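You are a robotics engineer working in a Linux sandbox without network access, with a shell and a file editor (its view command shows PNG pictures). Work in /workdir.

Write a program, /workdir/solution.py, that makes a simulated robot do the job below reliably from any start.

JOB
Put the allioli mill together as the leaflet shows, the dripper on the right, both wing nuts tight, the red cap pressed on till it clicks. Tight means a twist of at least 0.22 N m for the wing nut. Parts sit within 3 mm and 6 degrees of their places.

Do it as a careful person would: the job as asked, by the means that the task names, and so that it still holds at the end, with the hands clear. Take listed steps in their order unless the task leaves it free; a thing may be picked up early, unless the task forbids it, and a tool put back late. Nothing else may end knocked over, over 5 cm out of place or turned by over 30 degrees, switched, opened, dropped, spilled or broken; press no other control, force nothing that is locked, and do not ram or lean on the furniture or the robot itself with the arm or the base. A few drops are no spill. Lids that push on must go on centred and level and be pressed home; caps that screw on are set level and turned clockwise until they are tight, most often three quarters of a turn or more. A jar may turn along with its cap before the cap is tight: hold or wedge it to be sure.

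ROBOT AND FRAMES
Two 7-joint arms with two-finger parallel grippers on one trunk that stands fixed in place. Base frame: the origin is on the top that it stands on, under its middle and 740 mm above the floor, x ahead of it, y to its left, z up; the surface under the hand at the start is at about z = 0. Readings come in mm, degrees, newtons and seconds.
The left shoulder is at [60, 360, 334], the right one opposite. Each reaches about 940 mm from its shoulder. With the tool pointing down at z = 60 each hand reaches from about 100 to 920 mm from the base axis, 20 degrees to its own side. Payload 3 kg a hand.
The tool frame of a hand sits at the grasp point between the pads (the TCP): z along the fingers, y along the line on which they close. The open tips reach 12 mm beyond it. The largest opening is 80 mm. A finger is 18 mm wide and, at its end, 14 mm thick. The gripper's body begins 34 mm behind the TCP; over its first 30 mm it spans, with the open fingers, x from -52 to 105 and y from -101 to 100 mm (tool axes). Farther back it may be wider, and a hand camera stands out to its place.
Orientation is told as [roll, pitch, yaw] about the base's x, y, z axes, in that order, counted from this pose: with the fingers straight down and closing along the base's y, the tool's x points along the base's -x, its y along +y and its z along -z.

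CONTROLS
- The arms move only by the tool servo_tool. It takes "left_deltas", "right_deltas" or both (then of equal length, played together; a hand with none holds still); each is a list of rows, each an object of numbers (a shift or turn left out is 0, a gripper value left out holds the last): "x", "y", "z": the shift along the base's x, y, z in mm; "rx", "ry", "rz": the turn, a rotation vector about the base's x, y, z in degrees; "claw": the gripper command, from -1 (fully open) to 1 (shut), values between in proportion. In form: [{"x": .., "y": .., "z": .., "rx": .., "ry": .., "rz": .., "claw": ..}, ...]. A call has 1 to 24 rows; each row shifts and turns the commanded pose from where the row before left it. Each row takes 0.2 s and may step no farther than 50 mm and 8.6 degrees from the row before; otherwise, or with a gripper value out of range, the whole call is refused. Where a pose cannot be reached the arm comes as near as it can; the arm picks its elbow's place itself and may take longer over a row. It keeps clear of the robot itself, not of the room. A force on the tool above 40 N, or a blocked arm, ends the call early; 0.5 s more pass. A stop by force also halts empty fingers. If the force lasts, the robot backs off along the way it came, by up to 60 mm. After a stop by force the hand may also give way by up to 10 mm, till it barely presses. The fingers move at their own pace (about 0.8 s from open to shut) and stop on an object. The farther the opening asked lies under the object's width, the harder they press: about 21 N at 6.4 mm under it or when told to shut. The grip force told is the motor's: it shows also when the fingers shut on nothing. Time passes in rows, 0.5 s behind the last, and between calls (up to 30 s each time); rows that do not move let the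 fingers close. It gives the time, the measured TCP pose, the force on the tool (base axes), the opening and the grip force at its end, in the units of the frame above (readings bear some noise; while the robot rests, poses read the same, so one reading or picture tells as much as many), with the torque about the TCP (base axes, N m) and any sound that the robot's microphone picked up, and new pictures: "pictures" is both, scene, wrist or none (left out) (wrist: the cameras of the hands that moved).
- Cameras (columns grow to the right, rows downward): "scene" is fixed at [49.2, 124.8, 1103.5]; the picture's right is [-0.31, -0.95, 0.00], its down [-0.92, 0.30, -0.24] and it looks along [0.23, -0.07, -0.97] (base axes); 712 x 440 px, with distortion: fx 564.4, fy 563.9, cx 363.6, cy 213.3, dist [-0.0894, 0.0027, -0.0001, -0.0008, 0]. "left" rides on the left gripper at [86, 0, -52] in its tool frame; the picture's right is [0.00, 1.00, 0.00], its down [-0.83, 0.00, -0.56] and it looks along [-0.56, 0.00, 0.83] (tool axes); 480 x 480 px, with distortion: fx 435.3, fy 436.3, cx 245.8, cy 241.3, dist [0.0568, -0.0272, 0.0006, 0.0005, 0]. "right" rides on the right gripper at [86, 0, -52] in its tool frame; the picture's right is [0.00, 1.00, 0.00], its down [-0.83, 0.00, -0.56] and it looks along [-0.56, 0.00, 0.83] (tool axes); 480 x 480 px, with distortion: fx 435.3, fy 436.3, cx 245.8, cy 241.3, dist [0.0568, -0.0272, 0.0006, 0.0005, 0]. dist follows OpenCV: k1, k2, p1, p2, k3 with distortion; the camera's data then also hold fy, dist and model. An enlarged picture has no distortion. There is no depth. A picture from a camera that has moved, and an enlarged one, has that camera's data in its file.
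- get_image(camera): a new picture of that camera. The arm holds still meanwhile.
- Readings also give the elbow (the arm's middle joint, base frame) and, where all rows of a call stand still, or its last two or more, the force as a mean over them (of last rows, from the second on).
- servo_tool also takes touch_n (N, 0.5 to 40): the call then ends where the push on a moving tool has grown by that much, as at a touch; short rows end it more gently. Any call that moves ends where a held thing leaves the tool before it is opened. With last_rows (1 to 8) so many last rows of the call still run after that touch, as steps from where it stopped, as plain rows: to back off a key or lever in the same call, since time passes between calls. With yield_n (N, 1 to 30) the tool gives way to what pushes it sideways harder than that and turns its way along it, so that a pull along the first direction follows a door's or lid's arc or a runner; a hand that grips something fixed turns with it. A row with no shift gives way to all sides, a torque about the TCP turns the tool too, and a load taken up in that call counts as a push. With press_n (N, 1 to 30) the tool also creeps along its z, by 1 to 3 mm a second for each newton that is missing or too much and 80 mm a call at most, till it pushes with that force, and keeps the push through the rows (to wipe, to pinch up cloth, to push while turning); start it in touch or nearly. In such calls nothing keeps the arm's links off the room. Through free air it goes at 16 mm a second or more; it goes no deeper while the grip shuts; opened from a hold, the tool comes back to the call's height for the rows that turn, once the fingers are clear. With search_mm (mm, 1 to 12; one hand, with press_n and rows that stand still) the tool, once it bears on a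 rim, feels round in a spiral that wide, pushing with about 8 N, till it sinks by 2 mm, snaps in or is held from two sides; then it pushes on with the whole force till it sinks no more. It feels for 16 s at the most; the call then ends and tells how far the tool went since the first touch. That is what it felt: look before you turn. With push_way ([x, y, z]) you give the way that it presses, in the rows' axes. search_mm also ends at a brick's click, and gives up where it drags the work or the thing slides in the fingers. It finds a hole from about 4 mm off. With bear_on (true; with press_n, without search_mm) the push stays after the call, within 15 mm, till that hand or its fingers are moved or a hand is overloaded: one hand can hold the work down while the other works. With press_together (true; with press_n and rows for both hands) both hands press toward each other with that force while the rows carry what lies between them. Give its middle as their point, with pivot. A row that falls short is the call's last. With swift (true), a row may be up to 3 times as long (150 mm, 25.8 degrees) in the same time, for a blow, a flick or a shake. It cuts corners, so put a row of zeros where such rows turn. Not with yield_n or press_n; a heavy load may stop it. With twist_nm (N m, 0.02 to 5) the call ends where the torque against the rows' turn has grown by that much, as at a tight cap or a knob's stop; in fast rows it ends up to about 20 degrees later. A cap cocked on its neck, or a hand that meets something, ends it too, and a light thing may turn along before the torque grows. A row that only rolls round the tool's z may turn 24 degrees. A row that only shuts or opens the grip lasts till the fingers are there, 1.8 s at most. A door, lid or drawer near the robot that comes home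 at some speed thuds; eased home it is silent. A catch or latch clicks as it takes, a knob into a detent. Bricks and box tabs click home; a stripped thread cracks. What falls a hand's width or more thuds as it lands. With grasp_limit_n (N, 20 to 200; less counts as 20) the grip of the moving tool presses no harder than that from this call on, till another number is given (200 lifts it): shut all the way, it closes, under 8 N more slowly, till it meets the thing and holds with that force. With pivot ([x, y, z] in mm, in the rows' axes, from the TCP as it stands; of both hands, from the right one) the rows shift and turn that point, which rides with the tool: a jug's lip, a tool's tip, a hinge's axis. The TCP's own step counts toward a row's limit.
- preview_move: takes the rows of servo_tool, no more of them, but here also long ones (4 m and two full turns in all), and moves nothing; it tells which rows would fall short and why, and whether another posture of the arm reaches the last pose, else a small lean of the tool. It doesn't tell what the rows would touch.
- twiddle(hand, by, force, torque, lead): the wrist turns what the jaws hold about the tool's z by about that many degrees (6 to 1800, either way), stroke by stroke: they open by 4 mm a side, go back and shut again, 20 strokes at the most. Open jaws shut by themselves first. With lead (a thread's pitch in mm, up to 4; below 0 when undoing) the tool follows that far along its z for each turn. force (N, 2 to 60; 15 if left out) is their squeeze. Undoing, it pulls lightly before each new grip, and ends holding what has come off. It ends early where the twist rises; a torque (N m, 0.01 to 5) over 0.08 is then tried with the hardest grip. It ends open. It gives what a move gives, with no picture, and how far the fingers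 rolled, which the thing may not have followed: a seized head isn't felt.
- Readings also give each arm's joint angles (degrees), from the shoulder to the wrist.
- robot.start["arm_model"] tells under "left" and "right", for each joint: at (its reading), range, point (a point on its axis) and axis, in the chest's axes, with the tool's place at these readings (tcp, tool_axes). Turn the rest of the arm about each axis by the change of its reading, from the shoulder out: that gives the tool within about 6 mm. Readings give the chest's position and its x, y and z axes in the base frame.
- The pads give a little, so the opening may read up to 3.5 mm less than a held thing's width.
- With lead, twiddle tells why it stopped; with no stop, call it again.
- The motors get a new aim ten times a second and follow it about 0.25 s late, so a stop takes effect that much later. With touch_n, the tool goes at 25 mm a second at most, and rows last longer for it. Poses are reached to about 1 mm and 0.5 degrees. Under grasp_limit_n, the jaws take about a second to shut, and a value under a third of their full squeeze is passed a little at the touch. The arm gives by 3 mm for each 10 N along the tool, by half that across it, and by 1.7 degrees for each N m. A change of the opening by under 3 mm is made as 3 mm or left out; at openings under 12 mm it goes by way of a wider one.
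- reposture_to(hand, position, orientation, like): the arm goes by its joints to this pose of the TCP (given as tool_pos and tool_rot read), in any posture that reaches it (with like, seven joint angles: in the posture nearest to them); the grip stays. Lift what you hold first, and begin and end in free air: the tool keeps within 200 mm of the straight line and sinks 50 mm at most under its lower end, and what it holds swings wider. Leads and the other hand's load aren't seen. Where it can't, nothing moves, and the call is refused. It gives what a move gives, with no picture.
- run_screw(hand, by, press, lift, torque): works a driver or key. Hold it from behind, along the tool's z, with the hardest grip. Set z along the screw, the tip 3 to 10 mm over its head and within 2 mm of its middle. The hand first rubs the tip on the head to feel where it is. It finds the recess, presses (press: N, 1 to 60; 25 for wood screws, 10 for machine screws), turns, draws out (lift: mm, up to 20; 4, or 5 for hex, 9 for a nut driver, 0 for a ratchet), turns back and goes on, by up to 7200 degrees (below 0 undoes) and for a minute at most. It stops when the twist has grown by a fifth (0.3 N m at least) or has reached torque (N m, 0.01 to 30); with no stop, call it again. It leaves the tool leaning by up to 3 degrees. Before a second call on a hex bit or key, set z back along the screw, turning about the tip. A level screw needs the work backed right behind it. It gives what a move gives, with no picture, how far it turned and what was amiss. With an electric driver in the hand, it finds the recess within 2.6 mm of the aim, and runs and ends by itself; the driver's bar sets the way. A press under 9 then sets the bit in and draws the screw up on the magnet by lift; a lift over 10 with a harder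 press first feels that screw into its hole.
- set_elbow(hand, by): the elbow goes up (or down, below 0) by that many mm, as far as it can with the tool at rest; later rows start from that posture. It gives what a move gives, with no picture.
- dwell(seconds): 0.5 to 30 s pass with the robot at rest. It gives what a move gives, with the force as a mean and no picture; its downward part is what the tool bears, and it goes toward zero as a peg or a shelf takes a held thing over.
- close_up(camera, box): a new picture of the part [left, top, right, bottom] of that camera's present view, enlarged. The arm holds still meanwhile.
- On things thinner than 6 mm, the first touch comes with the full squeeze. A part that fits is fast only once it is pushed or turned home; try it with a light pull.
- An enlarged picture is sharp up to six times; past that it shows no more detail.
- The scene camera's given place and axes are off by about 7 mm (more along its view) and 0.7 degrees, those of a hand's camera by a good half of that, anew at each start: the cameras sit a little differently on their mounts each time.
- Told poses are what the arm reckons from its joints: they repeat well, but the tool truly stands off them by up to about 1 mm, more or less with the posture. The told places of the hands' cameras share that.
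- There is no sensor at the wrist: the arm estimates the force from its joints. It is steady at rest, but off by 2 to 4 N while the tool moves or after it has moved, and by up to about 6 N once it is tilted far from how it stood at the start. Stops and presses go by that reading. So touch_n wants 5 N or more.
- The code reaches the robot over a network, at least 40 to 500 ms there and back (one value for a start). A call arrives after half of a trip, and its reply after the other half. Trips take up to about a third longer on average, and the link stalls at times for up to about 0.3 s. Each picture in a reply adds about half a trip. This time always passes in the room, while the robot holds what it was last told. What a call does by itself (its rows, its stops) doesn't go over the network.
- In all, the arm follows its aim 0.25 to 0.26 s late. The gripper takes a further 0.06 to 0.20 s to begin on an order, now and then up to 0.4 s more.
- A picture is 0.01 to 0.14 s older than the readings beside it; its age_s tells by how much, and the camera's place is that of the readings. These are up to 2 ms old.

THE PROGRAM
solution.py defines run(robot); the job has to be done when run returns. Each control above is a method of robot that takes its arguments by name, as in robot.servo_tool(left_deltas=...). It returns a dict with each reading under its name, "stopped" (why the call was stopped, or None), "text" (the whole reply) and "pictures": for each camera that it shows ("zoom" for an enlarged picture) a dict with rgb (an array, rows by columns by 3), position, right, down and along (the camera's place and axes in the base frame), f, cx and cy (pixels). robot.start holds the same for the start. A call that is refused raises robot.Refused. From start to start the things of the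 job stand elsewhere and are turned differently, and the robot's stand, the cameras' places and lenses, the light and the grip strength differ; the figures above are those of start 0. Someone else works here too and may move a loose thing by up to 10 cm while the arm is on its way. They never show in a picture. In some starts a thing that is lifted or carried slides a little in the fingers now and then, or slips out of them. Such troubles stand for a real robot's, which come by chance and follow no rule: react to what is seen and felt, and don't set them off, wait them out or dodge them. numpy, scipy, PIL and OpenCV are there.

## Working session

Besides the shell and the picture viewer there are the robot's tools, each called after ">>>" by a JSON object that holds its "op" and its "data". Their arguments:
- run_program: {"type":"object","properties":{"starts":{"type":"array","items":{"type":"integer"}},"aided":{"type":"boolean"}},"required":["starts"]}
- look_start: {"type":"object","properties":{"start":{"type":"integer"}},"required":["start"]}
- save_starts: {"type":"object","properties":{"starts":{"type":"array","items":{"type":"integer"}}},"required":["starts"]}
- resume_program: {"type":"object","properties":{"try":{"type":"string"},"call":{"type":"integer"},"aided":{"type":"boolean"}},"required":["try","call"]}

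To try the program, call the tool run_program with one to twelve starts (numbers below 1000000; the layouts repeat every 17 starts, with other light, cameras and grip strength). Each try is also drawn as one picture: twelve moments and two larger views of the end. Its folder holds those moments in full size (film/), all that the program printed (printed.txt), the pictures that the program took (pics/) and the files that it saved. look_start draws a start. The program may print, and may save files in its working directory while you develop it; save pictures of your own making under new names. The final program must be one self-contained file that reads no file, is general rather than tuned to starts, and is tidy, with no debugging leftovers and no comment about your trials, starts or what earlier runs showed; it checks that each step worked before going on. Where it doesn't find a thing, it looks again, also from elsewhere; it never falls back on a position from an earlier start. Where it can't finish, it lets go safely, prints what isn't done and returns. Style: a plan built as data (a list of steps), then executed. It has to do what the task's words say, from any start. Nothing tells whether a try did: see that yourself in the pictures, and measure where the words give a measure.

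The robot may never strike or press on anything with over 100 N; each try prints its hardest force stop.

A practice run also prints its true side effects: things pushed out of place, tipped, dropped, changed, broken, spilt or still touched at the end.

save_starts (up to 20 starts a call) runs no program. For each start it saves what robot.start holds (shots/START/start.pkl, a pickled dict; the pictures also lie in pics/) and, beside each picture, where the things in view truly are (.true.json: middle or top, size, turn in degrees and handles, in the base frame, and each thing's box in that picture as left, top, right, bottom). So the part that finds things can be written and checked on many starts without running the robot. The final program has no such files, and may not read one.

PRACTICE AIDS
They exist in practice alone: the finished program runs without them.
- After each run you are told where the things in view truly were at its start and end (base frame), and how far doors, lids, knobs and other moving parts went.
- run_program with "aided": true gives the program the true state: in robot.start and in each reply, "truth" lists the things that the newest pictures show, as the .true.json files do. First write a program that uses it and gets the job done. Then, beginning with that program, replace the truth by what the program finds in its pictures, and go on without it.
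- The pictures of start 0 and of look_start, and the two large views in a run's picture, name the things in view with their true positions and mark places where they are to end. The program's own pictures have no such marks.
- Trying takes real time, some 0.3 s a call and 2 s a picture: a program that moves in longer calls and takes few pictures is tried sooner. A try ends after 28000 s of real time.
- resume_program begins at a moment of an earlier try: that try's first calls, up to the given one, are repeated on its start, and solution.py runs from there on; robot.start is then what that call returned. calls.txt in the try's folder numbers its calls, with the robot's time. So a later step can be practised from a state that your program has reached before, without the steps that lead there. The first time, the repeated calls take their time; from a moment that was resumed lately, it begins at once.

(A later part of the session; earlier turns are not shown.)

```bash
cd /workdir && cat src/40_vision.py src/50_arm.py
```

```text
# ------------------------------------------------------------------ vision

TABLE_TINT = np.array([0.80, 1.0, 1.19], np.float32)
# colour: (hue from, hue to, least saturation, most saturation, least brightness, most brightness)
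COLOURS = {
    'blue': (185, 235, 0.17, 1.0, 0.3, 3.0),
    'pale': (-60, 300, 0.0, 0.16, 0.8, 4.0),
    'yellow': (36, 75, 0.2, 1.0, 0.15, 4.0),
    'wood': (20, 42, 0.2, 0.62, 0.85, 4.0),
    'brown': (0, 38, 0.15, 0.75, 0.1, 0.95),
    'green': (90, 172, 0.18, 1.0, 0.1, 3.0),
    'red': (-25, 13, 0.33, 1.0, 0.3, 4.0),
}
FOUND = 0.42

Match = namedtuple('Match', 'pose support seen')


class View:
    """One picture, with the place of its camera and of the fingers that stand in its way."""

    def __init__(self, picture, mount=np.zeros(6), fingers=()):
        axes = np.array([picture['right'], picture['down'], picture['along']], float).T
        self.told = Pose(picture['position'], Rotation.from_matrix(axes).as_matrix())
        self.camera = self.told.nudged(mount)
        self.fingers = list(fingers)
        self.focal = np.array([picture['f'], picture.get('fy', picture['f'])], float)
        self.centre = np.array([picture['cx'], picture['cy']], float)
        self.distortion = np.array(picture.get('dist', np.zeros(5)), float)
        self.rgb = np.asarray(picture['rgb'], np.float32)
        self.size = np.array(self.rgb.shape[1::-1])
        self.image = cv2.GaussianBlur(np.sqrt(self.rgb * 255), (0, 0), 0.8)
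        dx, dy = (cv2.Sobel(self.image, cv2.CV_32F, *order, scale=1 / 8) for order in ((1, 0), (0, 1)))
        energy = (dx * dx + dy * dy).sum(2)
        self.grain = max(2.5, 2.5 * float(np.sqrt(np.median(energy))))
        lines = np.dstack([(dx * dx - dy * dy).sum(2), 2 * (dx * dy).sum(2)])
        self.lines = lines / (energy + (2 * self.grain) ** 2)[..., None]
        self.masks = {}

    def pixels(self, seen):
        """Pixels of points given in the camera's axes."""
        flat = np.clip(seen[..., :2] / np.maximum(seen[..., 2:], 1.0), -1.2, 1.2)
        x, y = flat[..., 0], flat[..., 1]
        square = x * x + y * y
        k1, k2, p1, p2, k3 = self.distortion
        gain = 1 + square * (k1 + square * (k2 + square * k3))
        bent = np.stack([x * gain + 2 * p1 * x * y + p2 * (square + 2 * x * x),
                         y * gain + p1 * (square + 2 * y * y) + 2 * p2 * x * y], -1)
        return bent * self.focal + self.centre

    def project(self, points):
        return self.pixels(self.camera.local(points))

    def inside(self, pixels, margin=3):
        return ((pixels > margin) & (pixels < self.size - 1 - margin)).all(-1)

    def covered(self, points, blockers=()):
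        """Which of the points are out of the picture or behind a finger or a blocker."""
        covered = ~self.inside(self.project(points)) | (self.camera.local(points)[:, 2] < 15)
        for shape, pose in self.fingers + list(blockers):
            rest = np.flatnonzero(~covered)
            covered[rest] = shape.hides(pose.local(points[rest]), pose.local(self.camera.p))
        return covered

    def mask(self, colour):
        """Where the picture has that colour, the table serving as the grey card; 'clear': free of fingers."""
        if not self.masks:
            smooth = cv2.GaussianBlur(self.rgb, (0, 0), 0.8)
            red, green, blue = smooth[::3, ::3].reshape(-1, 3).T
            table = smooth[::3, ::3].reshape(-1, 3)[(blue > 1.2 * red) & (blue > 1.03 * green)]
            level = np.median(table, 0) if len(table) > 500 else TABLE_TINT * np.median(green)
            hue, saturation, value = cv2.split(cv2.cvtColor(smooth * (TABLE_TINT / level), cv2.COLOR_RGB2HSV))
            hue = np.where(hue > 300, hue - 360, hue)
            for name, (h0, h1, s0, s1, v0, v1) in COLOURS.items():
                self.masks[name] = ((hue >= h0) & (hue <= h1) & (saturation >= s0) & (saturation <= s1)
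                                    & (value >= v0) & (value <= v1)).astype(np.float32)
            self.masks['clear'] = np.ones(hue.shape, np.float32)
            for shape, pose in self.fingers:
                corners = self.project(pose(shape.edges(np.zeros(3))[0]))
                cv2.fillConvexPoly(self.masks['clear'], cv2.convexHull(corners.astype(np.int32)), 0)
        return self.masks[colour]

    def edge_offsets(self, pixels, normals, reach):
        """For each pixel, the distance along its normal to the likeliest edge, and that edge's weight."""
        steps = np.arange(-reach - 1, reach + 1.01, 0.5)
        sideways = normals[:, ::-1] * (-1, 1)
        spots = pixels[:, None] + steps[:, None] * normals[:, None]
        profile = sum(sample(self.image, spots + side * sideways[:, None]) for side in (-1, 0, 1)) / 3
        slope = np.linalg.norm(profile[:, 2:] - profile[:, :-2], axis=2)
        steps = steps[2:-2]
        before, here, after = slope[:, :-2], slope[:, 1:-1], slope[:, 2:]
        merit = ((here >= before) & (here > after)) * np.sqrt(here) * np.exp(-1.2 * (steps / reach) ** 2)
        best = np.arange(len(pixels)), merit.argmax(1)
        bend = np.minimum(before[best] - 2 * here[best] + after[best], -1e-6)
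        weight = np.clip((here[best] - 0.6 * self.grain) / (3 * self.grain), 0, 1) * (merit[best] > 0)
        return steps[best[1]] + np.clip(0.25 * (before[best] - after[best]) / bend, -0.5, 0.5), weight

    def line_agreement(self, pixels, normals, blur):
        """For each column of pixels: how well its points lie on edges that run their way."""
        doubled = np.stack([normals[:, 0] ** 2 - normals[:, 1] ** 2, 2 * normals.prod(1)], 1).astype(np.float32)
        lines = sample(cv2.GaussianBlur(self.lines, (0, 0), blur), pixels, 0)
        return (1 + blur) * np.einsum('ptk,pk->t', lines, doubled) / len(pixels)


def sample(image, pixels, outside=None):
    """The image's values at a table of pixels."""
    mode = dict(borderMode=cv2.BORDER_REPLICATE) if outside is None else dict(borderValue=outside)
    return cv2.remap(image, pixels.astype(np.float32), None, cv2.INTER_LINEAR, **mode)


class Sight:
    """A shape in a view; placing gives its pose in the camera's axes for a change of the unknowns."""

    def __init__(self, view, shape, placing, blockers=(), sunk=-1.0):
        self.view, self.shape, self.placing, self.blockers, self.sunk = view, shape, placing, blockers, sunk

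    def trace(self, change):
        """The edge points that show, their pixels and their normals in the picture."""
        pose = self.placing(change)
        eye = pose.inverse().p
        points, tangents = self.shape.edges(eye)
        shown = points[:, 2] > self.sunk
        shown[shown] = ~self.view.covered((self.view.camera @ pose)(points[shown]), self.blockers)
        shown[shown] = ~self.shape.hides(points[shown], eye)
        points, tangents = points[shown], tangents[shown]
        pixels = self.view.pixels(pose(points))
        along = unit(self.view.pixels(pose(points + 0.1 * tangents)) - pixels)
        return points, pixels, along[:, ::-1] * (1, -1)

    def motion(self, change, spread, points, pixels):
        """How far each point moves in the picture when an unknown changes by its spread."""
        return np.stack([(self.view.pixels(self.placing(change + 0.01 * step)(points)) - pixels) / 0.01
                         for step in np.diag(spread)[spread > 0]], 2)

    def support(self, change):
        """The share of its edge points that lie on an edge of the picture, and their number."""
        _, pixels, normals = self.trace(change)
        if len(pixels) < 8:
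            return 0.0, len(pixels)
        offsets, weights = self.view.edge_offsets(pixels, normals, 3)
        return float(np.mean((np.abs(offsets) < 1.3) * np.minimum(1, 3 * weights))), len(pixels)


def rough_change(sights, spread):
    """The change that lays the most points on edges of their direction, found by ever finer random tries."""
    traces, none = [], np.zeros(len(spread))
    for sight in sights:
        points, pixels, normals = (part[::len(part) // 160 + 1] for part in sight.trace(none))
        if len(points) >= 8:
            traces.append((sight.view, pixels, normals, sight.motion(none, spread, points, pixels)))
    chance = np.random.default_rng(0)
    best = np.zeros((1, np.count_nonzero(spread)))
    for width in (1.0, 0.5, 0.25, 0.12, 0.06):
        count = 300 * best.shape[1]
        tries = np.vstack([best, chance.choice(best, count) + width * chance.normal(size=(count, best.shape[1]))])
        merit = np.zeros(len(tries))
        for view, pixels, normals, motion in traces:
            travel = np.linalg.norm(np.einsum('pku,pk->pu', motion, normals), axis=1).mean()
            moved = pixels[:, None] + (motion @ tries.T).transpose(0, 2, 1)
            merit += view.line_agreement(moved, normals, max(0.8, 0.18 * width * travel)) * min(1, len(pixels) / 60)
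        best = tries[np.argsort(-merit / (1 + 0.02 * (tries ** 2).sum(1)))[:30]]
    none[spread > 0] = best[0] * spread[spread > 0]
    return none


def align(sights, spread):
    """The change of the unknowns that lays the shapes on the pictures' edges.
    spread: how far each unknown is expected to be off."""
    spread = np.array(spread, float)
    free = spread > 0
    change = rough_change(sights, spread)
    for reach in (6, 4, 3, 2.5, 2.5):
        slopes, offsets, weights = [], [], []
        for sight in sights:
            points, pixels, normals = sight.trace(change)
            if len(points) >= 8:
                found = sight.view.edge_offsets(pixels, normals, reach)
                slopes.append(np.einsum('pku,pk->pu', sight.motion(change, spread, points, pixels), normals))
                offsets.append(found[0])
                weights.append(found[1] * min(1.0, 60 / len(points)))
        if not slopes:
            break
        slopes, offsets, weights = np.vstack(slopes), np.concatenate(offsets), np.concatenate(weights)
        noise, step = max(0.6, reach / 4), np.zeros(free.sum())
        for _ in range(6):
            trust = weights / noise ** 2 / (1 + ((offsets - slopes @ step) / (1.3 * noise)) ** 2) ** 2
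            step = np.linalg.solve(slopes.T @ (slopes * trust[:, None]) + np.eye(len(step)),
                                   slopes.T @ (trust * offsets) - change[free] / spread[free])
        change[free] += step * spread[free]
    return change


def fit(views, shape, pose, spread, blockers=(), sunk=-1.0, about=None):
    """The pose near the given one at which the shape matches the views; spread is in the axes of about."""
    about = about or pose
    within = about.inverse() @ pose
    sights = [Sight(view, shape, lambda change, back=view.camera.inverse(): back @ about.nudged(change) @ within,
                    blockers, sunk) for view in views]
    change = align(sights, spread)
    supports, counts = np.array([sight.support(change) for sight in sights]).T
    support = float(supports @ counts / max(counts.sum(), 1))
    return Match(about.nudged(change) @ within, support, int(counts.sum()))


def tint_share(views, colour, weight, points, pool=lambda table: table):
    """For a table of points: how far the views agree that they have (or, by the weight's sign, lack) the colour."""
    agreed, seen = 0.03, 0.05
    for view in views:
        pixels = view.project(points)
        clear, shown = sample(view.mask('clear'), pixels, 0), sample(view.mask(colour), pixels, 0)
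        agreed, seen = agreed + pool(clear * (shown if weight > 0 else 1 - shown)), seen + pool(clear)
    return agreed / seen


def blend(shares, kind):
    """From 0 to 1: how well all of a kind's colours are met."""
    weights = [abs(tint[2]) for tint in kind.tints]
    return np.exp(sum(weight * np.log(share + 0.01) for weight, share in zip(weights, shares)) / sum(weights))


def likely_places(views, kind, around, span, count, height):
    """Upright poses within span of a point at which the colours best suit that kind of thing."""
    extent = max(np.abs(points[:, :2]).max() for _, points, _ in kind.tints) * 1.42
    cell = 2.0 if extent < 100 else 3.0 if extent < 200 else 5.0
    half = int(extent / cell) + 2
    steps = np.arange(-int(span / cell) - half, int(span / cell) + half + 1) * cell
    grid = np.stack(np.meshgrid(around[0] + steps, around[1] + steps, indexing='ij'), -1)
    layers = [tint_share(views, colour, weight, np.dstack([grid, np.full(grid.shape[:2], points[0, 2] + height)]))
              for colour, points, weight in kind.tints]
    yaws = np.arange(0, kind.period, min(20.0, 200 * cell / extent)) if kind.period else [0.0]
    size = len(steps) - 2 * half
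    best, best_yaw = np.zeros((size, size), np.float32), np.zeros((size, size))
    for yaw in yaws:
        shares = []
        for layer, (_, points, _) in zip(layers, kind.tints):
            cells = np.round(points @ turn([0, 0, yaw]).T / cell).astype(int)[:, :2] + half
            shares.append(sum(layer[i:i + size, j:j + size] for i, j in cells) / len(cells))
        merit = blend(shares, kind)
        best_yaw[merit > best] = yaw
        best = np.maximum(best, merit)
    places = []
    for _ in range(count):
        i, j = np.unravel_index(best.argmax(), best.shape)
        if best[i, j] < 0.63:
            break
        places.append(Pose.upright(*grid[i + half, j + half], height, best_yaw[i, j]))
        cv2.circle(best, (int(j), int(i)), int(max(24, extent / 3) / cell), 0, -1)
    return places


def fit_standing(views, kind, pose, spread, blockers=()):
    """Fits a thing that stands upright at a known height; the support also counts its colours."""
    swing = min(15.0, 60 * spread / np.abs([kind.shape.low[0], kind.shape.high[0]]).max()) if kind.period else 0
    match = fit(views, kind.shape, pose, (spread, spread, 0, 0, 0, swing), blockers, kind.sunk)
    shares = [tint_share(views, colour, weight, match.pose(points)[None], np.mean)
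              for colour, points, weight in kind.tints]
    colours = np.clip((blend(shares, kind) - 0.45) / 0.3, 0, 1)
    return match._replace(support=match.support * colours * min(1.0, match.seen / 25))


def seek(views, kind, around, span, count=1, blockers=(), is_free=lambda pose: True):
    """The best matches of that kind of thing, standing within span of a point."""
    matches = []
    for pose in filter(is_free, likely_places(views, kind, around, span, count + 3, kind.rest)):
        match = max((fit_standing(views, kind, pose.nudged([0, 0, 0, 0, 0, angle]), 4, blockers)
                     for angle in kind.guesses), key=lambda tried: tried.support)
        if match.support > FOUND and all(match.pose.gap(other.pose)[0] > 15 for other in matches):
            matches.append(match)
    return sorted(matches, key=lambda match: -match.support)[:count]


def finger_places(tool, opening):
    return [(FINGER, tool @ Pose([0, side * opening / 2, 0], turn([0, 0, 90 - 90 * side]))) for side in (-1, 1)]


# -------------------------------------------------------------------- arms

class Trouble(Exception):
    """Something did not come off as it should."""


def rows_through(poses):
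    """The servo rows that lead from the first pose through the others."""
    return [dict(zip(('x', 'y', 'z', 'rx', 'ry', 'rz'), map(float, (*(b.p - a.p), *turn_vector(b.R @ a.R.T)))))
            for a, b in zip(poses, poses[1:])]


def claw_row(width):
    return {'claw': float(np.clip(1 - width / 40, -1, 1))}


def hand_yaw(tool):
    return heading(tool.R[:, 1]) - 90


class Hand:
    """One arm with its gripper and its camera."""
    ROWS = 24

    def __init__(self, robot, name):
        self.robot, self.name = robot, name
        self.side = 1 if name == 'left' else -1
        chest = Pose(robot.start['chest position'], np.transpose(robot.start['chest axes']))
        self.shoulder = chest(robot.start['arm_model'][name]['point'][0])
        self.mount = np.zeros(6)
        self.home = self.mill = self.load = self.pinch = self.grip = None
        self.note(robot.start)
        self.aim = self.pose

    def note(self, reply):
        axes = Rotation.from_euler('xyz', reply[self.name + '_tool_rot'], degrees=True).as_matrix()
        self.pose = Pose(reply[self.name + '_tool_pos'], axes @ TOOL_DOWN)
        self.opening = reply[self.name + '_opening']
        self.elbow = np.array(reply[self.name + '_elbow'])
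        self.reply = reply

    def wrist_turn(self, tool):
        """The hand's yaw against the arm's plane, counted from the middle of the wrist's range."""
        return wrap(hand_yaw(tool) - heading(tool.p - self.shoulder) + 45 * self.side)

    def glide(self, start, goal, step, swing):
        """Poses on the way to the goal, turning the way round that the wrist allows."""
        spin = (self.wrist_turn(goal) - self.wrist_turn(start)
                + wrap(heading(goal.p - self.shoulder) - heading(start.p - self.shoulder)))
        if start.gap(goal)[1] < 20:
            spin = wrap(spin)
        rest = turn_vector((turn(spin * UP) @ start.R).T @ goal.R)
        count = int(max(start.gap(goal)[0] / step, np.linalg.norm([spin, *rest]) / swing)) + 1
        return [Pose(start.p + share * (goal.p - start.p), turn(share * spin * UP) @ start.R @ turn(share * rest))
                for share in np.arange(1, count + 1) / count]

    def way(self, goals, step, swing):
        poses = [self.aim]
        for goal in goals:
            poses += self.glide(poses[-1], goal, step, swing)
        return poses

    def can_reach(self, *goals):
        rows = rows_through(self.way(goals, 300, 60))
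        return 'fall short' not in self.robot.preview_move(**{self.name + '_deltas': rows})['text']

    def play(self, rows, goal, **options):
        """Plays rows that end at the goal; tells why they were stopped, if they were.
        The aim is where the motors are reckoned to be sent: the hand stands a little off it, by chance."""
        for first in range(0, len(rows), self.ROWS):
            self.note(self.robot.servo_tool(**{self.name + '_deltas': rows[first:first + self.ROWS]}, **options))
            if self.reply['stopped']:
                break
        miss, angle = self.pose.gap(goal)
        self.aim = goal.towards(self.pose, 1.0 if self.reply['stopped'] or miss > 2 or angle > 2 else 0.3)
        return self.reply['stopped']

    def move(self, *goals, step=45.0):
        """Goes through the goals in free air."""
        stopped = self.play(rows_through(self.way(goals, step, 8.0)), goals[-1])
        if stopped:
            raise Trouble('the %s hand was stopped: %s' % (self.name, stopped))
        if self.pose.gap(goals[-1])[0] > 12:
            raise Trouble('the %s hand did not get there' % self.name)

    def feel(self, goal, step, force=8.0):
        """Goes slowly to the goal; tells whether it touched something first."""
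        return bool(self.play(rows_through(self.way([goal], step, 3.0)), goal, touch_n=force))

    def settle(self, goal):
        """Works off what is left of the way to a near goal."""
        for _ in range(3):
            miss, angle = self.pose.gap(goal)
            if miss < 0.6 and angle < 0.5:
                break
            self.move(goal, step=10.0)

    def press(self, force, seconds, **options):
        """Pushes straight down with that force."""
        return self.play([{'z': 0.0}] * round(seconds / 0.2), self.aim, press_n=force, push_way=[0, 0, -1], **options)

    def open_to(self, width):
        self.play([claw_row(width)], self.aim)

    def roll(self, width, goal, step, **options):
        """Sets the opening, then turns about the upright to the goal; tells why it was stopped, if it was."""
        return self.play([claw_row(width)] + rows_through(self.way([goal], 5.0, step)), goal, **options)

    def twist(self):
        """The torque that works against a clockwise turn."""
        return self.reply[self.name + '_moment'][2]

    def view(self, picture):
        return View(picture, self.mount, finger_places(self.pose, self.opening))

    def look(self):
        return self.view(self.robot.get_image(camera=self.name)['pictures'][self.name])

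    def look_closely(self, view, points):
        """An enlarged picture of the part of the view in which the points lie."""
        pixels = np.clip(view.project(points), 0, view.size - 1)
        half = np.clip(np.ptp(pixels, axis=0).max() / 2 + 14, 60, view.size.min() / 2 - 1)
        middle = np.clip((pixels.min(0) + pixels.max(0)) / 2, half, view.size - half)
        box = [int(edge) for edge in (*(middle - half), *(middle + half))]
        return self.view(self.robot.close_up(camera=self.name, box=box)['pictures']['zoom'])

    def elbow_swing(self):
        """How far the elbow stands beside the plane through shoulder and hand."""
        return abs(np.cross(unit((self.pose.p - self.shoulder) * (1, 1, 0)), self.elbow - self.shoulder)[2])

    def raise_elbow(self):
        if self.elbow_swing() > 60:
            self.note(self.robot.set_elbow(hand=self.name, by=400))
```

```bash
cd /workdir && cat src/60_room.py src/80_plan.py
```

```text
# ------------------------------------------------------ room and clearance

SAFE_HEIGHT = 300.0
HOVER = 60.0
PASSING_ROOM, LEAST_ROOM = 20.0, 2.0


def face(xs, ys, z, pitch=8.0):
    return dots(*(np.linspace(*ends, int(np.ptp(ends) / pitch) + 2) for ends in (xs, ys)), z)


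def shell(half_x, half_y, zs, x=0.0):
    """Points round the sides of a box."""
    xs = x - half_x, x + half_x
    return np.vstack([face(*sides, z) for z in zs for sides in (
        (xs, (-half_y, -half_y)), (xs, (half_y, half_y)), (xs[:1] * 2, (-half_y, half_y)),
        (xs[1:] * 2, (-half_y, half_y)))])


# The gripper's body, its plug box, the camera on its bracket and the wrist, in the tool's axes.
HAND_POINTS = np.unique(np.vstack([
    face((-21, 21), (-100, 100), -34), shell(25, 102, [-46]), shell(29, 102, [-60]),
    shell(33, 103, range(-76, -150, -18)),
    face((-52, -28), (-20, 20), -59), shell(12, 20, (-78, -96), -40),
    face((72, 116), (-22, 22), -60), face((32, 116), (-22, 22), -86),
    *[hoop([47], z) for z in range(-100, -300, -32)]]), axis=0)
WRIST_POINTS = np.vstack([hoop([80 * np.cos(angle)], 80 * np.sin(angle))[::3] for angle in (-1.3, -0.9, -0.45, 0)])


def finger_points(opening):
    finger = np.vstack([face((-9, 9), (0, 14), 12, 5), face((-9, 9), (14, 14), -8, 5),
                        face((-10, 10), (27, 27), -26, 5)]) + (0, opening / 2, 0)
    return np.vstack([finger, finger * (1, -1, 1)])


def wrist_centre(hand, tool):
    """Where the forearm ends."""
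    on_axis, axis = tool([0, 0, -207]), tool.R[:, 2]
    return on_axis - 88 * unit(np.cross(axis, np.cross((on_axis - hand.shoulder) * (1, 1, 0), axis)))


def body_points(hand, tool):
    return np.vstack([tool(HAND_POINTS), wrist_centre(hand, tool) + WRIST_POINTS])


def bulk_points(kind):
    """Points on the undersides of a thing's bulk."""
    return np.vstack([hoop([solid.radius, solid.radius / 2], solid.bottom, solid[:2]) if isinstance(solid, Drum)
                      else face((-solid.half[0], solid.half[0]), (-solid.half[1], solid.half[1]), -solid.half[2])
                      + solid.middle for solid in kind.bulk])


class Thing:
    """A thing in the room, where it was last seen or put."""

    def __init__(self, kind, pose, loose=False):
        self.kind, self.pose, self.loose = kind, pose, loose
        extents = np.array([(np.hypot(solid.x, solid.y) + solid.radius, solid.top) if isinstance(solid, Drum) else
                            (np.hypot(*np.add(np.abs(solid.middle), solid.half)[:2]),
                             solid.middle[2] + (solid.half[1] if solid.slope else solid.half[2]))
                            for solid in kind.bulk])
        self.radius, self.height = extents.max(0)

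    def near(self, points, reach):
        """Those of the points that may lie within reach of this thing."""
        points = points[points[:, 2] < self.pose.p[2] + self.height + reach]
        return points[((points[:, :2] - self.pose.p[:2]) ** 2).sum(1) < (self.radius + reach) ** 2]

    def distance(self, points):
        """From the nearest of the points to this thing's bulk, which counts as reaching down to the table."""
        local = self.pose.local(points)
        nearest = np.inf
        for solid in self.kind.bulk:
            if isinstance(solid, Drum):
                beyond = np.stack([np.hypot(local[:, 0] - solid.x, local[:, 1] - solid.y) - solid.radius,
                                   local[:, 2] - solid.top])
            else:
                x, y, z = ((local - solid.middle) @ turn([solid.slope, 0, 0])).T
                beyond = np.stack([abs(x), abs(y), z]) - np.array(solid.half)[:, None]
            gaps = np.sqrt((np.maximum(beyond, 0) ** 2).sum(0)) + np.minimum(beyond.max(0), 0)
            nearest = gaps.min(initial=nearest)
        return nearest


Grasp = namedtuple('Grasp', 'hand pinch tool lean opening')


class Room:
    """The things on the table and the room that they leave to the hands."""

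    def __init__(self, hands):
        self.things = [Thing(ARM_FOOT, Pose(hand.shoulder * (1, 1, 0))) for hand in hands] + [Thing(MAST, Pose())]

    def add(self, kind, pose, loose=False):
        self.things.append(Thing(kind, pose, loose))
        return self.things[-1]

    def all(self, kind):
        return [thing for thing in self.things if thing.kind is kind]

    def clearance(self, points, skip=(), enough=25.0):
        for thing in self.things:
            near = () if thing in skip else thing.near(points, max(enough, 0.0))
            if len(near):
                enough = min(enough, thing.distance(near))
        return enough

    def blockers(self, around, skip=()):
        """Shapes near a point that may hide something there."""
        return [(thing.kind.shape, thing.pose) for thing in self.things
                if thing.kind.shape and thing not in skip and thing.distance(around[None]) < 130]

    def hand_room(self, hand, tool, opening, touching):
        """How much room a hand has at a pose and on its way there; the fingers may come close to some things."""
        room = 25.0
        for pose in (backed_off(tool, back) for back in (0, 25, HOVER)):
            body = body_points(hand, pose)
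            room = self.clearance(body, [hand.load], min(room, body[:, 2].min()))
            room = self.clearance(pose(finger_points(opening)), touching, room - 3) + 3
            if room < LEAST_ROOM:
                break
        return room

    def is_open(self, hand, start, goal):
        """Whether the hand and its load keep well clear of everything between two poses."""
        carried = finger_points(hand.opening)
        if hand.load:
            carried = np.vstack([carried, hand.grip(bulk_points(hand.load.kind))])
        return all(self.clearance(np.vstack([body_points(hand, pose), pose(carried)]), [hand.load]) > PASSING_ROOM
                   for pose in [start] + hand.glide(start, goal, 30.0, 15.0))

    def route(self, hand, goal, then=()):
        """Waypoints that lead the hand up, over whatever is in between and down to the goal, or None."""
        tried = 0
        for height in np.arange(min(hand.aim.p[2], goal.p[2]), SAFE_HEIGHT + 100, 20.0):
            goals = [pose.raised(max(0.0, height - pose.p[2])) for pose in (hand.aim, goal)] + [goal]
            if self.is_open(hand, *goals[:2]):
                if hand.can_reach(*goals, *then):
                    return goals
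                tried += 1
                if tried == 2:
                    break
        return None


def backed_off(tool, distance):
    return tool.nudged([0, 0, -distance, 0, 0, 0])


def lowest_tip(lean):
    """How far the fingertips reach below the grasp point."""
    return 12 * np.cos(np.radians(lean)) + 9 * abs(np.sin(np.radians(lean)))


def pinch_yaws(pose, pinch, step):
    return np.add(pinch.yaws, pose.yaw) if pinch.yaws else range(0, 360, step)


def pinch_pose(pose, pinch, yaw, lean, side=1):
    """The tool's pose for that pinch of a thing at that pose."""
    height = max(pinch.height, pinch.floor + lowest_tip(lean))
    return Pose(pose([pinch.at, 0, height]) + side * pinch.rim * direction(yaw + 90),
                turn(-side * pinch.slant * direction(yaw)) @ tool_axes(yaw, lean))


def strain(hand, tool):
    """How awkward it is for an arm to go up and down at a pose: 0 when easy, above 1 when hardly possible."""
    span = np.hypot(*(wrist_centre(hand, tool) - hand.shoulder)[:2])
    across = -hand.side * (tool.p[1] - hand.shoulder[1])
    return (max(0.0, 245 - span) / 17 + max(0.0, span - 620) / 60 + max(0.0, across - 450) / 250
            + max(0.0, abs(hand.wrist_turn(tool)) - 120) / 30)


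def crowding(room):
    return np.inf if room < LEAST_ROOM else max(0.0, 20 - room) / 12 + max(0.0, 7 - room) / 2


def cheapest(offers, surcharge):
    """Yields (cost, option), the cheapest first; an offer's surcharge is worked out only once it matters."""
    priced = []
    for index, (cost, option) in enumerate(sorted(offers, key=lambda offer: offer[0]) + [(np.inf, None)]):
        while priced and priced[0][0] < cost:
            yield heapq.heappop(priced)[::2]
        if option is not None:
            heapq.heappush(priced, (cost + surcharge(option), index, option))


# -------------------------------------------------------------------- plan

Step = namedtuple('Step', 'name kind hand onto at depth facing spins slack finish count',
                  defaults=(True, 2.0, None, 1))

PLAN = [
    Step('mortar', MORTAR, 'left', None, (0, 0, 18), depth=7, facing=0),
    Step('splash ring', RING, 'left', 'mortar', (0, 0, 55), depth=7, facing=0),
    Step('bridge', BRIDGE, 'left', None, (0, 0, POST_TOP), depth=26, facing=0, spins=False),
    Step('left wing nut', NUT, 'right', None, (-POST_X, 0, STUD_TOP - 6), depth=6, facing=90,
         finish=Fitter.screw_down, count=2),
    Step('right wing nut', NUT, 'right', None, (POST_X, 0, STUD_TOP - 6), depth=6, facing=90,
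         finish=Fitter.screw_down, count=2),
    Step('beater', BEATER, 'right', 'bridge', (0, 0, -69), depth=83, facing=135, spins=False),
    Step('dripper', DRIPPER, 'right', 'bridge', (DRIPPER_X, 0, -8), depth=22, facing=180),
    Step('dripper lid', LID, 'right', 'dripper', (0, 0, 55), depth=7, facing=180, slack=7, finish=Fitter.press_home),
    Step('crank', CRANK, 'right', 'beater', (0, 0, 143), depth=21, facing=180, spins=False),
    Step('red cap', CAP, 'right', 'beater', (0, 0, 152), depth=12, facing=180, slack=10, finish=Fitter.press_home),
]


def run(robot):
    fitter = Fitter(robot)
    fitter.survey()
    for step in PLAN:
        print(step.name)
        fitter.perform(step)
    for hand in fitter.hands.values():
        fitter.retire(hand)
```

```bash
cd /workdir && cat src/70_skills.py
```

```text
# ------------------------------------------------------------------ skills

CAMERA_AT, CAMERA_ALONG = np.array([86.0, 0.0, -52.0]), np.array([-0.56, 0.0, 0.83])
DOWNWARD_LEAN = 34.0
OVERVIEW_HEIGHT = 410.0
LOOK_GAP = 14.0
LEANS = (0, -35, -20, 15, 30, 42, 55)
NUT_FREE, NUT_DRIVE, WING_LAG, NUT_TWIST = 52.0, 21.0, 40.0, 0.45


def looking_at(point, yaw, lean, distance):
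    """The tool's pose that has the hand camera look at the point."""
    axes = tool_axes(yaw, lean)
    return Pose(point - axes @ (CAMERA_AT + distance * CAMERA_ALONG), axes)


def upright(pose):
    return Pose.upright(*pose.p, pose.yaw)


class Fitter:
    """Finds the parts, fetches them and fits them, keeping track of where everything is."""

    def __init__(self, robot):
        self.hands = {name: Hand(robot, name) for name in ('left', 'right')}
        self.room = Room(self.hands.values())
        self.base = None
        self.fitted = {}

    # ---- finding things

    def survey(self):
        """Finds the mill's base, calibrates both hand cameras on it and maps the table."""
        for hand in self.hands.values():
            hand.home = Pose([380, 320 * hand.side, OVERVIEW_HEIGHT], tool_axes(0, DOWNWARD_LEAN))
            hand.move(hand.pose.raised(max(0.0, OVERVIEW_HEIGHT - hand.pose.p[2])), hand.home)
        self.find_base()
        views = []
        for hand in self.hands.values():
            self.calibrate(hand)
            hand.move(Pose(self.base.pose.p + (40, 0, OVERVIEW_HEIGHT), tool_axes(0, 20)))
            views.append(hand.look())
            hand.home = Pose(self.base.pose.p + (80, 300 * hand.side, OVERVIEW_HEIGHT), hand.home.R)
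            self.retire(hand)
            views.append(hand.look())
        for match in seek(views, LEAFLET, self.base.pose.p + (300, 0, 0), 260):
            self.room.add(LEAFLET, match.pose)
        for kind, count in ((HOLDER, 1), (MORTAR, 1), (RING, 1), (BRIDGE, 1), (BEATER, 1), (DRIPPER, 1),
                            (LID, 1), (CRANK, 1), (NUT, 2), (CAP, 1)):
            self.discover(kind, count, views[1::2]) or self.discover(kind, count, views[::2])

    def find_base(self):
        hand = self.hands['left']
        for x, y in ((360, 30), (360, 200), (360, -120), (480, 30)):
            hand.move(Pose([x, y, OVERVIEW_HEIGHT], hand.home.R))
            for match in seek([hand.look()], BASE, (x - 60, y), 240):
                self.base = self.room.add(BASE, Pose.upright(*match.pose.p, wrap(match.pose.yaw + 90, 180) - 90))
                return
        raise Trouble("the mill's base was not found")

    def calibrate(self, hand):
        """Finds how the camera sits on the hand, and where the base stands as this arm reckons."""
        base = self.base.pose
        views = []
        for yaw, lean, distance in ((20, 15, 290), (-45, 30, 260), (-90, 0, 280), (-135, -10, 320), (-180, 10, 280)):
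            hand.move(looking_at(base([0, 0, 60]), yaw * hand.side, lean, distance))
            views.append(hand.look())

        def standing(change):
            return base.nudged([*change[6:9], 0, 0, change[9]])

        sights = [Sight(view, BASE.shape, lambda change, told=view.told:
                        told.nudged(change[:6]).inverse() @ standing(change), sunk=BASE.sunk) for view in views]
        change = align(sights, (4, 4, 5, 0.5, 0.5, 0.5, 6, 6, 0.5, 1))
        if np.median([sight.support(change)[0] for sight in sights]) < FOUND:
            raise Trouble('the %s camera does not show the base clearly' % hand.name)
        hand.mount = change[:6]
        hand.mill = self.base.pose = standing(change)

    def discover(self, kind, count, views):
        """Looks for things of that kind that are not on the map; tells whether all are there now."""
        def is_free(pose):
            points = pose(kind.tints[0][1].mean(0) * (1, 1, 0))[None]
            return all(thing.distance(points) > 3 for thing in self.room.things
                       if not (kind.rest and thing.kind in (HOLDER, BRIDGE_REST)))

        missing = count - len(self.room.all(kind))
        for match in seek(views, kind, self.base.pose.p, 560, missing, is_free=is_free) if missing else ():
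            self.room.add(kind, match.pose, loose=bool(kind.pinches))
            if kind is BRIDGE and not self.room.all(BRIDGE_REST):
                self.room.add(BRIDGE_REST, match.pose.raised(-BRIDGE.rest))
        return len(self.room.all(kind)) == count

    def relocate(self, thing, views, spread):
        """Updates a standing thing's place from the views; tells whether it is there."""
        blockers = self.room.blockers(thing.pose.p, [thing])
        match = fit_standing(views, thing.kind, thing.pose, spread, blockers)
        if match.support > FOUND:
            thing.pose = match.pose
        return match.support > FOUND

    def locate(self, kind, count, hand):
        """A loose thing of that kind, freshly seen from above."""
        for spot in ((0, 0), (-50, -120), (60, 100), (60, -250), (-30, 60), (0, -450)):
            if any(spot):
                hand.move(hand.home.shifted((spot[0], spot[1] * hand.side, 0)))
            views = [hand.look()]
            for thing in self.room.all(kind):
                if thing.loose and not self.relocate(thing, views, 3):
                    self.room.things.remove(thing)
            self.discover(kind, count, views)
            for thing in self.room.all(kind):
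                if thing.loose:
                    return thing
        raise Trouble('the %s was not found' % kind.name)

    # ---- fetching

    def grasps(self, thing, fitting_hand):
        """Yields (cost, way to take the thing), the best first.
        A light thing may be taken off the hand's middle: the closing finger rakes it in."""
        offers, touching = [], [thing] + self.room.all(BRIDGE_REST) * (thing.kind is BRIDGE)
        for hand, (rank, pinch) in product(self.hands.values(), enumerate(thing.kind.pinches)):
            for yaw, lean, side in product(pinch_yaws(thing.pose, pinch, 15), LEANS, (1, -1) if pinch.rim else (1,)):
                tool = pinch_pose(thing.pose, pinch, yaw, lean, side)
                cost = (2 * strain(hand, tool) + abs(lean) / 40 + abs(hand.wrist_turn(tool)) / 900 + 0.15 * rank
                        + 0.8 * (hand is not fitting_hand))
                for offset in (0, -pinch.rake, pinch.rake, -pinch.rake / 2, pinch.rake / 2) if pinch.rake else (0,):
                    grasp = Grasp(hand, pinch, tool.nudged([0, offset, 0, 0, 0, 0]), lean,
                                  min(80.0, opening_for(pinch) + 2 * abs(offset)))
                    offers.append((cost + 2 * (not fits_directly(grasp, fitting_hand))
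                                   + (1.5 + abs(offset) / 30) * bool(offset), grasp))
        return cheapest([offer for offer in offers if offer[0] < 8],
                        lambda grasp: crowding(self.room.hand_room(grasp.hand, grasp.tool, grasp.opening, touching)))

    def approach(self, thing, fitting_hand):
        """Brings the best suited hand above the thing; returns its grasp."""
        for _, grasp in islice(self.grasps(thing, fitting_hand), 60):
            hand = grasp.hand
            inward = 4 * unit((hand.shoulder - grasp.tool.p) * (1, 1, 0))
            route = self.room.route(hand, backed_off(grasp.tool, HOVER), then=[grasp.tool.shifted(inward)])
            if route:
                self.work_with(hand)
                hand.open_to(grasp.opening)
                hand.move(*route)
                return grasp
        raise Trouble('the %s is out of reach' % thing.kind.name)

    def work_with(self, hand):
        """Has the other hand wait at home, and takes the base's place as this one reckons it."""
        for other in self.hands.values():
            if other is not hand and other.pose.gap(other.home)[0] > 30:
                self.retire(other)
        self.base.pose = hand.mill

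    def retire(self, hand):
        """Sends the hand home."""
        if hand.aim.gap(hand.home)[0] > 5:
            rise = hand.aim.raised(max(0.0, SAFE_HEIGHT - hand.aim.p[2]))
            hand.move(*(self.room.route(hand, hand.home) or (rise, hand.home)))
        hand.raise_elbow()

    def unfold(self, hand):
        """Where the arm has had to swing its elbow aside: moves away from the shoulder and raises it again."""
        if hand.elbow_swing() > 100:
            out = hand.shoulder + 380 * unit((hand.aim.p - hand.shoulder) * (1, 1, 0))
            route = self.room.route(hand, Pose([out[0], out[1], SAFE_HEIGHT], hand.aim.R))
            if route:
                hand.move(*route, step=30.0)
                hand.raise_elbow()

    def pick(self, thing, fitting_hand):
        """Takes the thing and lifts it a little; returns the grasp."""
        for _ in range(3):
            grasp = self.approach(thing, fitting_hand)
            hand, pinch, planned = grasp.hand, grasp.pinch, thing.pose
            if not self.relocate(thing, [hand.look()], 3):
                raise Trouble('the %s is not where it was' % thing.kind.name)
            if max(thing.pose.gap(planned)) < 3.5:
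                break
        within = planned.inverse() @ grasp.tool
        tool = thing.pose @ within
        if hand.feel(backed_off(tool, 40), 5.0) or hand.feel(tool, 5.0):
            raise Trouble('the fingers met something beside the %s' % thing.kind.name)
        if not self.relocate(thing, [hand.look()], 1):
            print('   (not seen between the fingers)')
        hand.settle(thing.pose @ within)
        hand.open_to(0)
        if not -4.5 < hand.opening - pinch.width < 4:
            raise Trouble('the %s is not between the fingers (%.1f)' % (thing.kind.name, hand.opening))
        hand.load, hand.pinch, hand.grip = thing, pinch, hand.pose.inverse() @ thing.pose
        if not pinch.rim:
            hand.grip.p[1] -= hand.grip([pinch.at, 0, pinch.height])[1]
        hand.move(hand.aim.raised(12), step=6.0)
        return grasp

    def study_load(self, hand, view):
        """Measures how the held thing sits in the fingers; returns the views used."""
        kind = hand.load.kind
        pose = hand.pose @ hand.grip
        points = pose(kind.shape.edges(np.zeros(3))[0])
        views = [view, hand.look_closely(view, np.vstack([points, points - (LOOK_GAP + 8) * UP]))]
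        spread = (1, 1, 1, 2, 2, 3) if hand.pinch.rim else (2, 0.5, 1, 0.7, 2, 8 if kind is NUT else 1.5)
        match = fit(views, kind.shape, pose, spread, about=Pose.upright(*hand.pose.p, hand_yaw(hand.pose)))
        if match.support < FOUND:
            raise Trouble('the %s is not seen in the hand' % kind.name)
        hand.grip = hand.pose.inverse() @ match.pose
        return views

    def carry(self, hand, goal, then=()):
        """Brings the held thing to that pose."""
        route = self.room.route(hand, goal @ hand.grip.inverse(), [pose @ hand.grip.inverse() for pose in then])
        if route:
            hand.move(*route, step=30.0)
        return bool(route)

    def let_go(self, hand, pose):
        """Opens the fingers on a thing that rests at that pose and draws back."""
        hand.load.pose, hand.load = pose, None
        hand.open_to(opening_for(hand.pinch))
        hand.move(backed_off(hand.aim, 15), step=7.5)
        hand.move(backed_off(hand.aim, HOVER - 15), step=25.0)

    def free_spots(self, hand, fitting_hand):
        """Yields (cost, pose on the table from which the held thing can be taken properly), the best first."""
        thing, offers = hand.load, []
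        pinch = thing.kind.pinches[0]
        for x, y in product(range(-160, 181, 20), range(-400, 401, 25)):
            place = self.base.pose.p * (1, 1, 0) + (x, y, 0)
            cost = 3 * strain(fitting_hand, Pose(place + 15 * UP, tool_axes(0))) + thing.pose.gap(Pose(place))[0] / 500
            if cost < 2.5 and self.room.clearance(place[None], [thing], 50) >= 50:
                for swing in range(-180, 180, 30):
                    pose = Pose.upright(*place, thing.pose.yaw + swing)
                    offers.append((cost + 2 * strain(hand, pose @ hand.grip.inverse()) + abs(swing) / 400, pose))

        def surcharge(pose):
            cost = crowding(min(self.room.clearance(pose(bulk_points(thing.kind)), [thing], 40) / 2,
                                self.room.hand_room(hand, pose @ hand.grip.inverse(), opening_for(hand.pinch), [thing])))
            tools = (pinch_pose(pose, pinch, yaw, 0) for yaw in pinch_yaws(pose, pinch, 45))
            return cost + min(2 * strain(fitting_hand, tool)
                              + crowding(self.room.hand_room(fitting_hand, tool, opening_for(pinch), [thing]))
                              for tool in tools) if cost < np.inf else cost

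        return cheapest(offers, surcharge)

    def set_aside(self, hand, fitting_hand):
        """Puts the held thing down where it is easy to take."""
        for _, pose in islice(self.free_spots(hand, fitting_hand), 20):
            if self.carry(hand, pose.raised(LOOK_GAP), then=[pose]):
                self.study_load(hand, hand.look())
                pose = Pose.upright(*pose.p, (hand.pose @ hand.grip).yaw)
                hand.feel(pose.raised(-0.5) @ hand.grip.inverse(), 2.0, force=6.0)
                self.let_go(hand, pose)
                return
        raise Trouble('there is no free spot for the %s' % hand.load.kind.name)

    def fetch(self, step):
        """Ends with the step's part in the step's hand, held the way that it is fitted."""
        hand = self.hands[step.hand]
        for _ in range(6):
            self.work_with(hand)
            self.retire(hand)
            thing = self.locate(step.kind, step.count, hand)
            try:
                grasp = self.pick(thing, hand)
            except Trouble as trouble:
                print(trouble)
                continue
            if fits_directly(grasp, hand):
                return thing
            self.set_aside(grasp.hand, hand)
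        raise Trouble('the %s cannot be taken upright' % step.kind.name)

    # ---- fitting

    def seat_of(self, step):
        """Where the step's part belongs, given where the part under it is."""
        under = self.fitted[step.onto] if step.onto else self.base
        return Pose(under.pose(step.at), under.pose.R)

    def bring(self, step, hand):
        """Carries the part to just above its seat; returns the part's turn against the seat."""
        seat, offers = self.seat_of(step), []
        for swing in np.arange(0, 360, 15 if step.spins else step.kind.period):
            tool = seat.nudged([0, 0, 0, 0, 0, swing]) @ hand.grip.inverse()
            askew = abs(wrap(hand_yaw(tool) - self.base.pose.yaw - step.facing))
            offers.append((2 * strain(hand, tool) + askew / 30, (swing, tool)))
        touching = [hand.load, self.fitted.get(step.onto)]
        for _, (swing, tool) in islice(cheapest(offers, lambda option: crowding(
                self.room.hand_room(hand, option[1], opening_for(hand.pinch), touching))), 8):
            if self.carry(hand, (tool @ hand.grip).raised(step.depth + LOOK_GAP), then=[tool @ hand.grip]):
                return swing
        raise Trouble('the seat of the %s is out of reach' % step.kind.name)

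    def aim(self, step, hand, swing):
        """Measures part and seat in one picture; returns the tool's pose that seats the part."""
        views = self.study_load(hand, hand.look())
        under = self.fitted[step.onto] if step.onto else self.base
        blockers = self.room.blockers(under.pose.p, [under, hand.load]) + [(hand.load.kind.shape, hand.pose @ hand.grip)]
        match = fit(views, under.kind.shape, under.pose, (1, 1, 0, 0, 0, 3 if under.kind is BEATER else 0), blockers)
        if match.support > FOUND and match.seen > 40:
            under.pose = match.pose
        return self.seat_of(step).nudged([0, 0, 0, 0, 0, swing]) @ hand.grip.inverse()

    def insert(self, step, hand):
        self.unfold(hand)
        swing = self.bring(step, hand)
        for _ in range(3):
            goal = self.aim(step, hand, swing)
            hand.move(goal.raised(step.depth + 3), step=6.0)
            hand.settle(goal.raised(step.depth + 3))
            if step.depth > 30:
                hand.feel(goal.raised(8), 4.0, force=6.0)
            hand.feel(goal.raised(-2.5), 2.0, force=6.0)
            short = hand.pose.p[2] - goal.p[2]
            print('   short %.1f' % short)
            if short < step.slack:
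                return self.seat_of(step).nudged([0, 0, 0, 0, 0, swing])
            hand.move(goal.raised(step.depth + LOOK_GAP), step=8.0)
        raise Trouble('the %s does not go into its place' % step.kind.name)

    def perform(self, step):
        thing = self.fetch(step)
        hand = self.hands[step.hand]
        seat = self.insert(step, hand)
        (step.finish or Fitter.let_go)(self, hand, seat)
        thing.loose = False
        self.fitted[step.name] = thing

    def screw_down(self, hand, seat):
        """Runs a wing nut down in half turns, the fingers standing round its boss and driving the wings."""
        nut, hand.load = hand.load, None
        centre = (hand.aim @ hand.grip).p * (1, 1, 0) + (BRIDGE_TOP + 17) * UP
        middle = -hand.wrist_turn(Pose(centre, tool_axes(0)))

        def at(yaw):
            return Pose(centre, tool_axes(middle + yaw))

        first = wrap(seat.yaw - middle - 50, 180) + 50
        for start in [first] + [90 + WING_LAG / 2] * 17:
            hand.roll(NUT_FREE, at(start), 23.0)
            if self.drive_wings(hand, at(-90 - WING_LAG / 2)):
                nut.pose = Pose.upright(*centre[:2], BRIDGE_TOP, hand_yaw(hand.pose) + WING_LAG)
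                hand.roll(NUT_FREE, hand.aim.nudged([0, 0, 0, 0, 0, -10]), 10.0)
                hand.move(hand.aim.raised(HOVER), step=15.0)
                return
        raise Trouble('the wing nut does not get tight')

    def drive_wings(self, hand, end):
        """One stroke; tells whether the nut is tight."""
        if hand.roll(NUT_DRIVE, end, 12.0, twist_nm=NUT_TWIST):
            for pose in hand.glide(hand.aim, end, 5.0, 4.0):
                hand.move(pose)
                if hand.twist() > NUT_TWIST:
                    return True
        return False

    def press_home(self, hand, seat):
        hand.press(15, 3)
        self.let_go(hand, seat)


def opening_for(pinch):
    return min(80.0, pinch.width + 2 * pinch.margin)


def fits_directly(grasp, fitting_hand):
    return grasp.hand is fitting_hand and grasp.pinch.fits and (grasp.lean == 0 or grasp.pinch.rim > 0)
```

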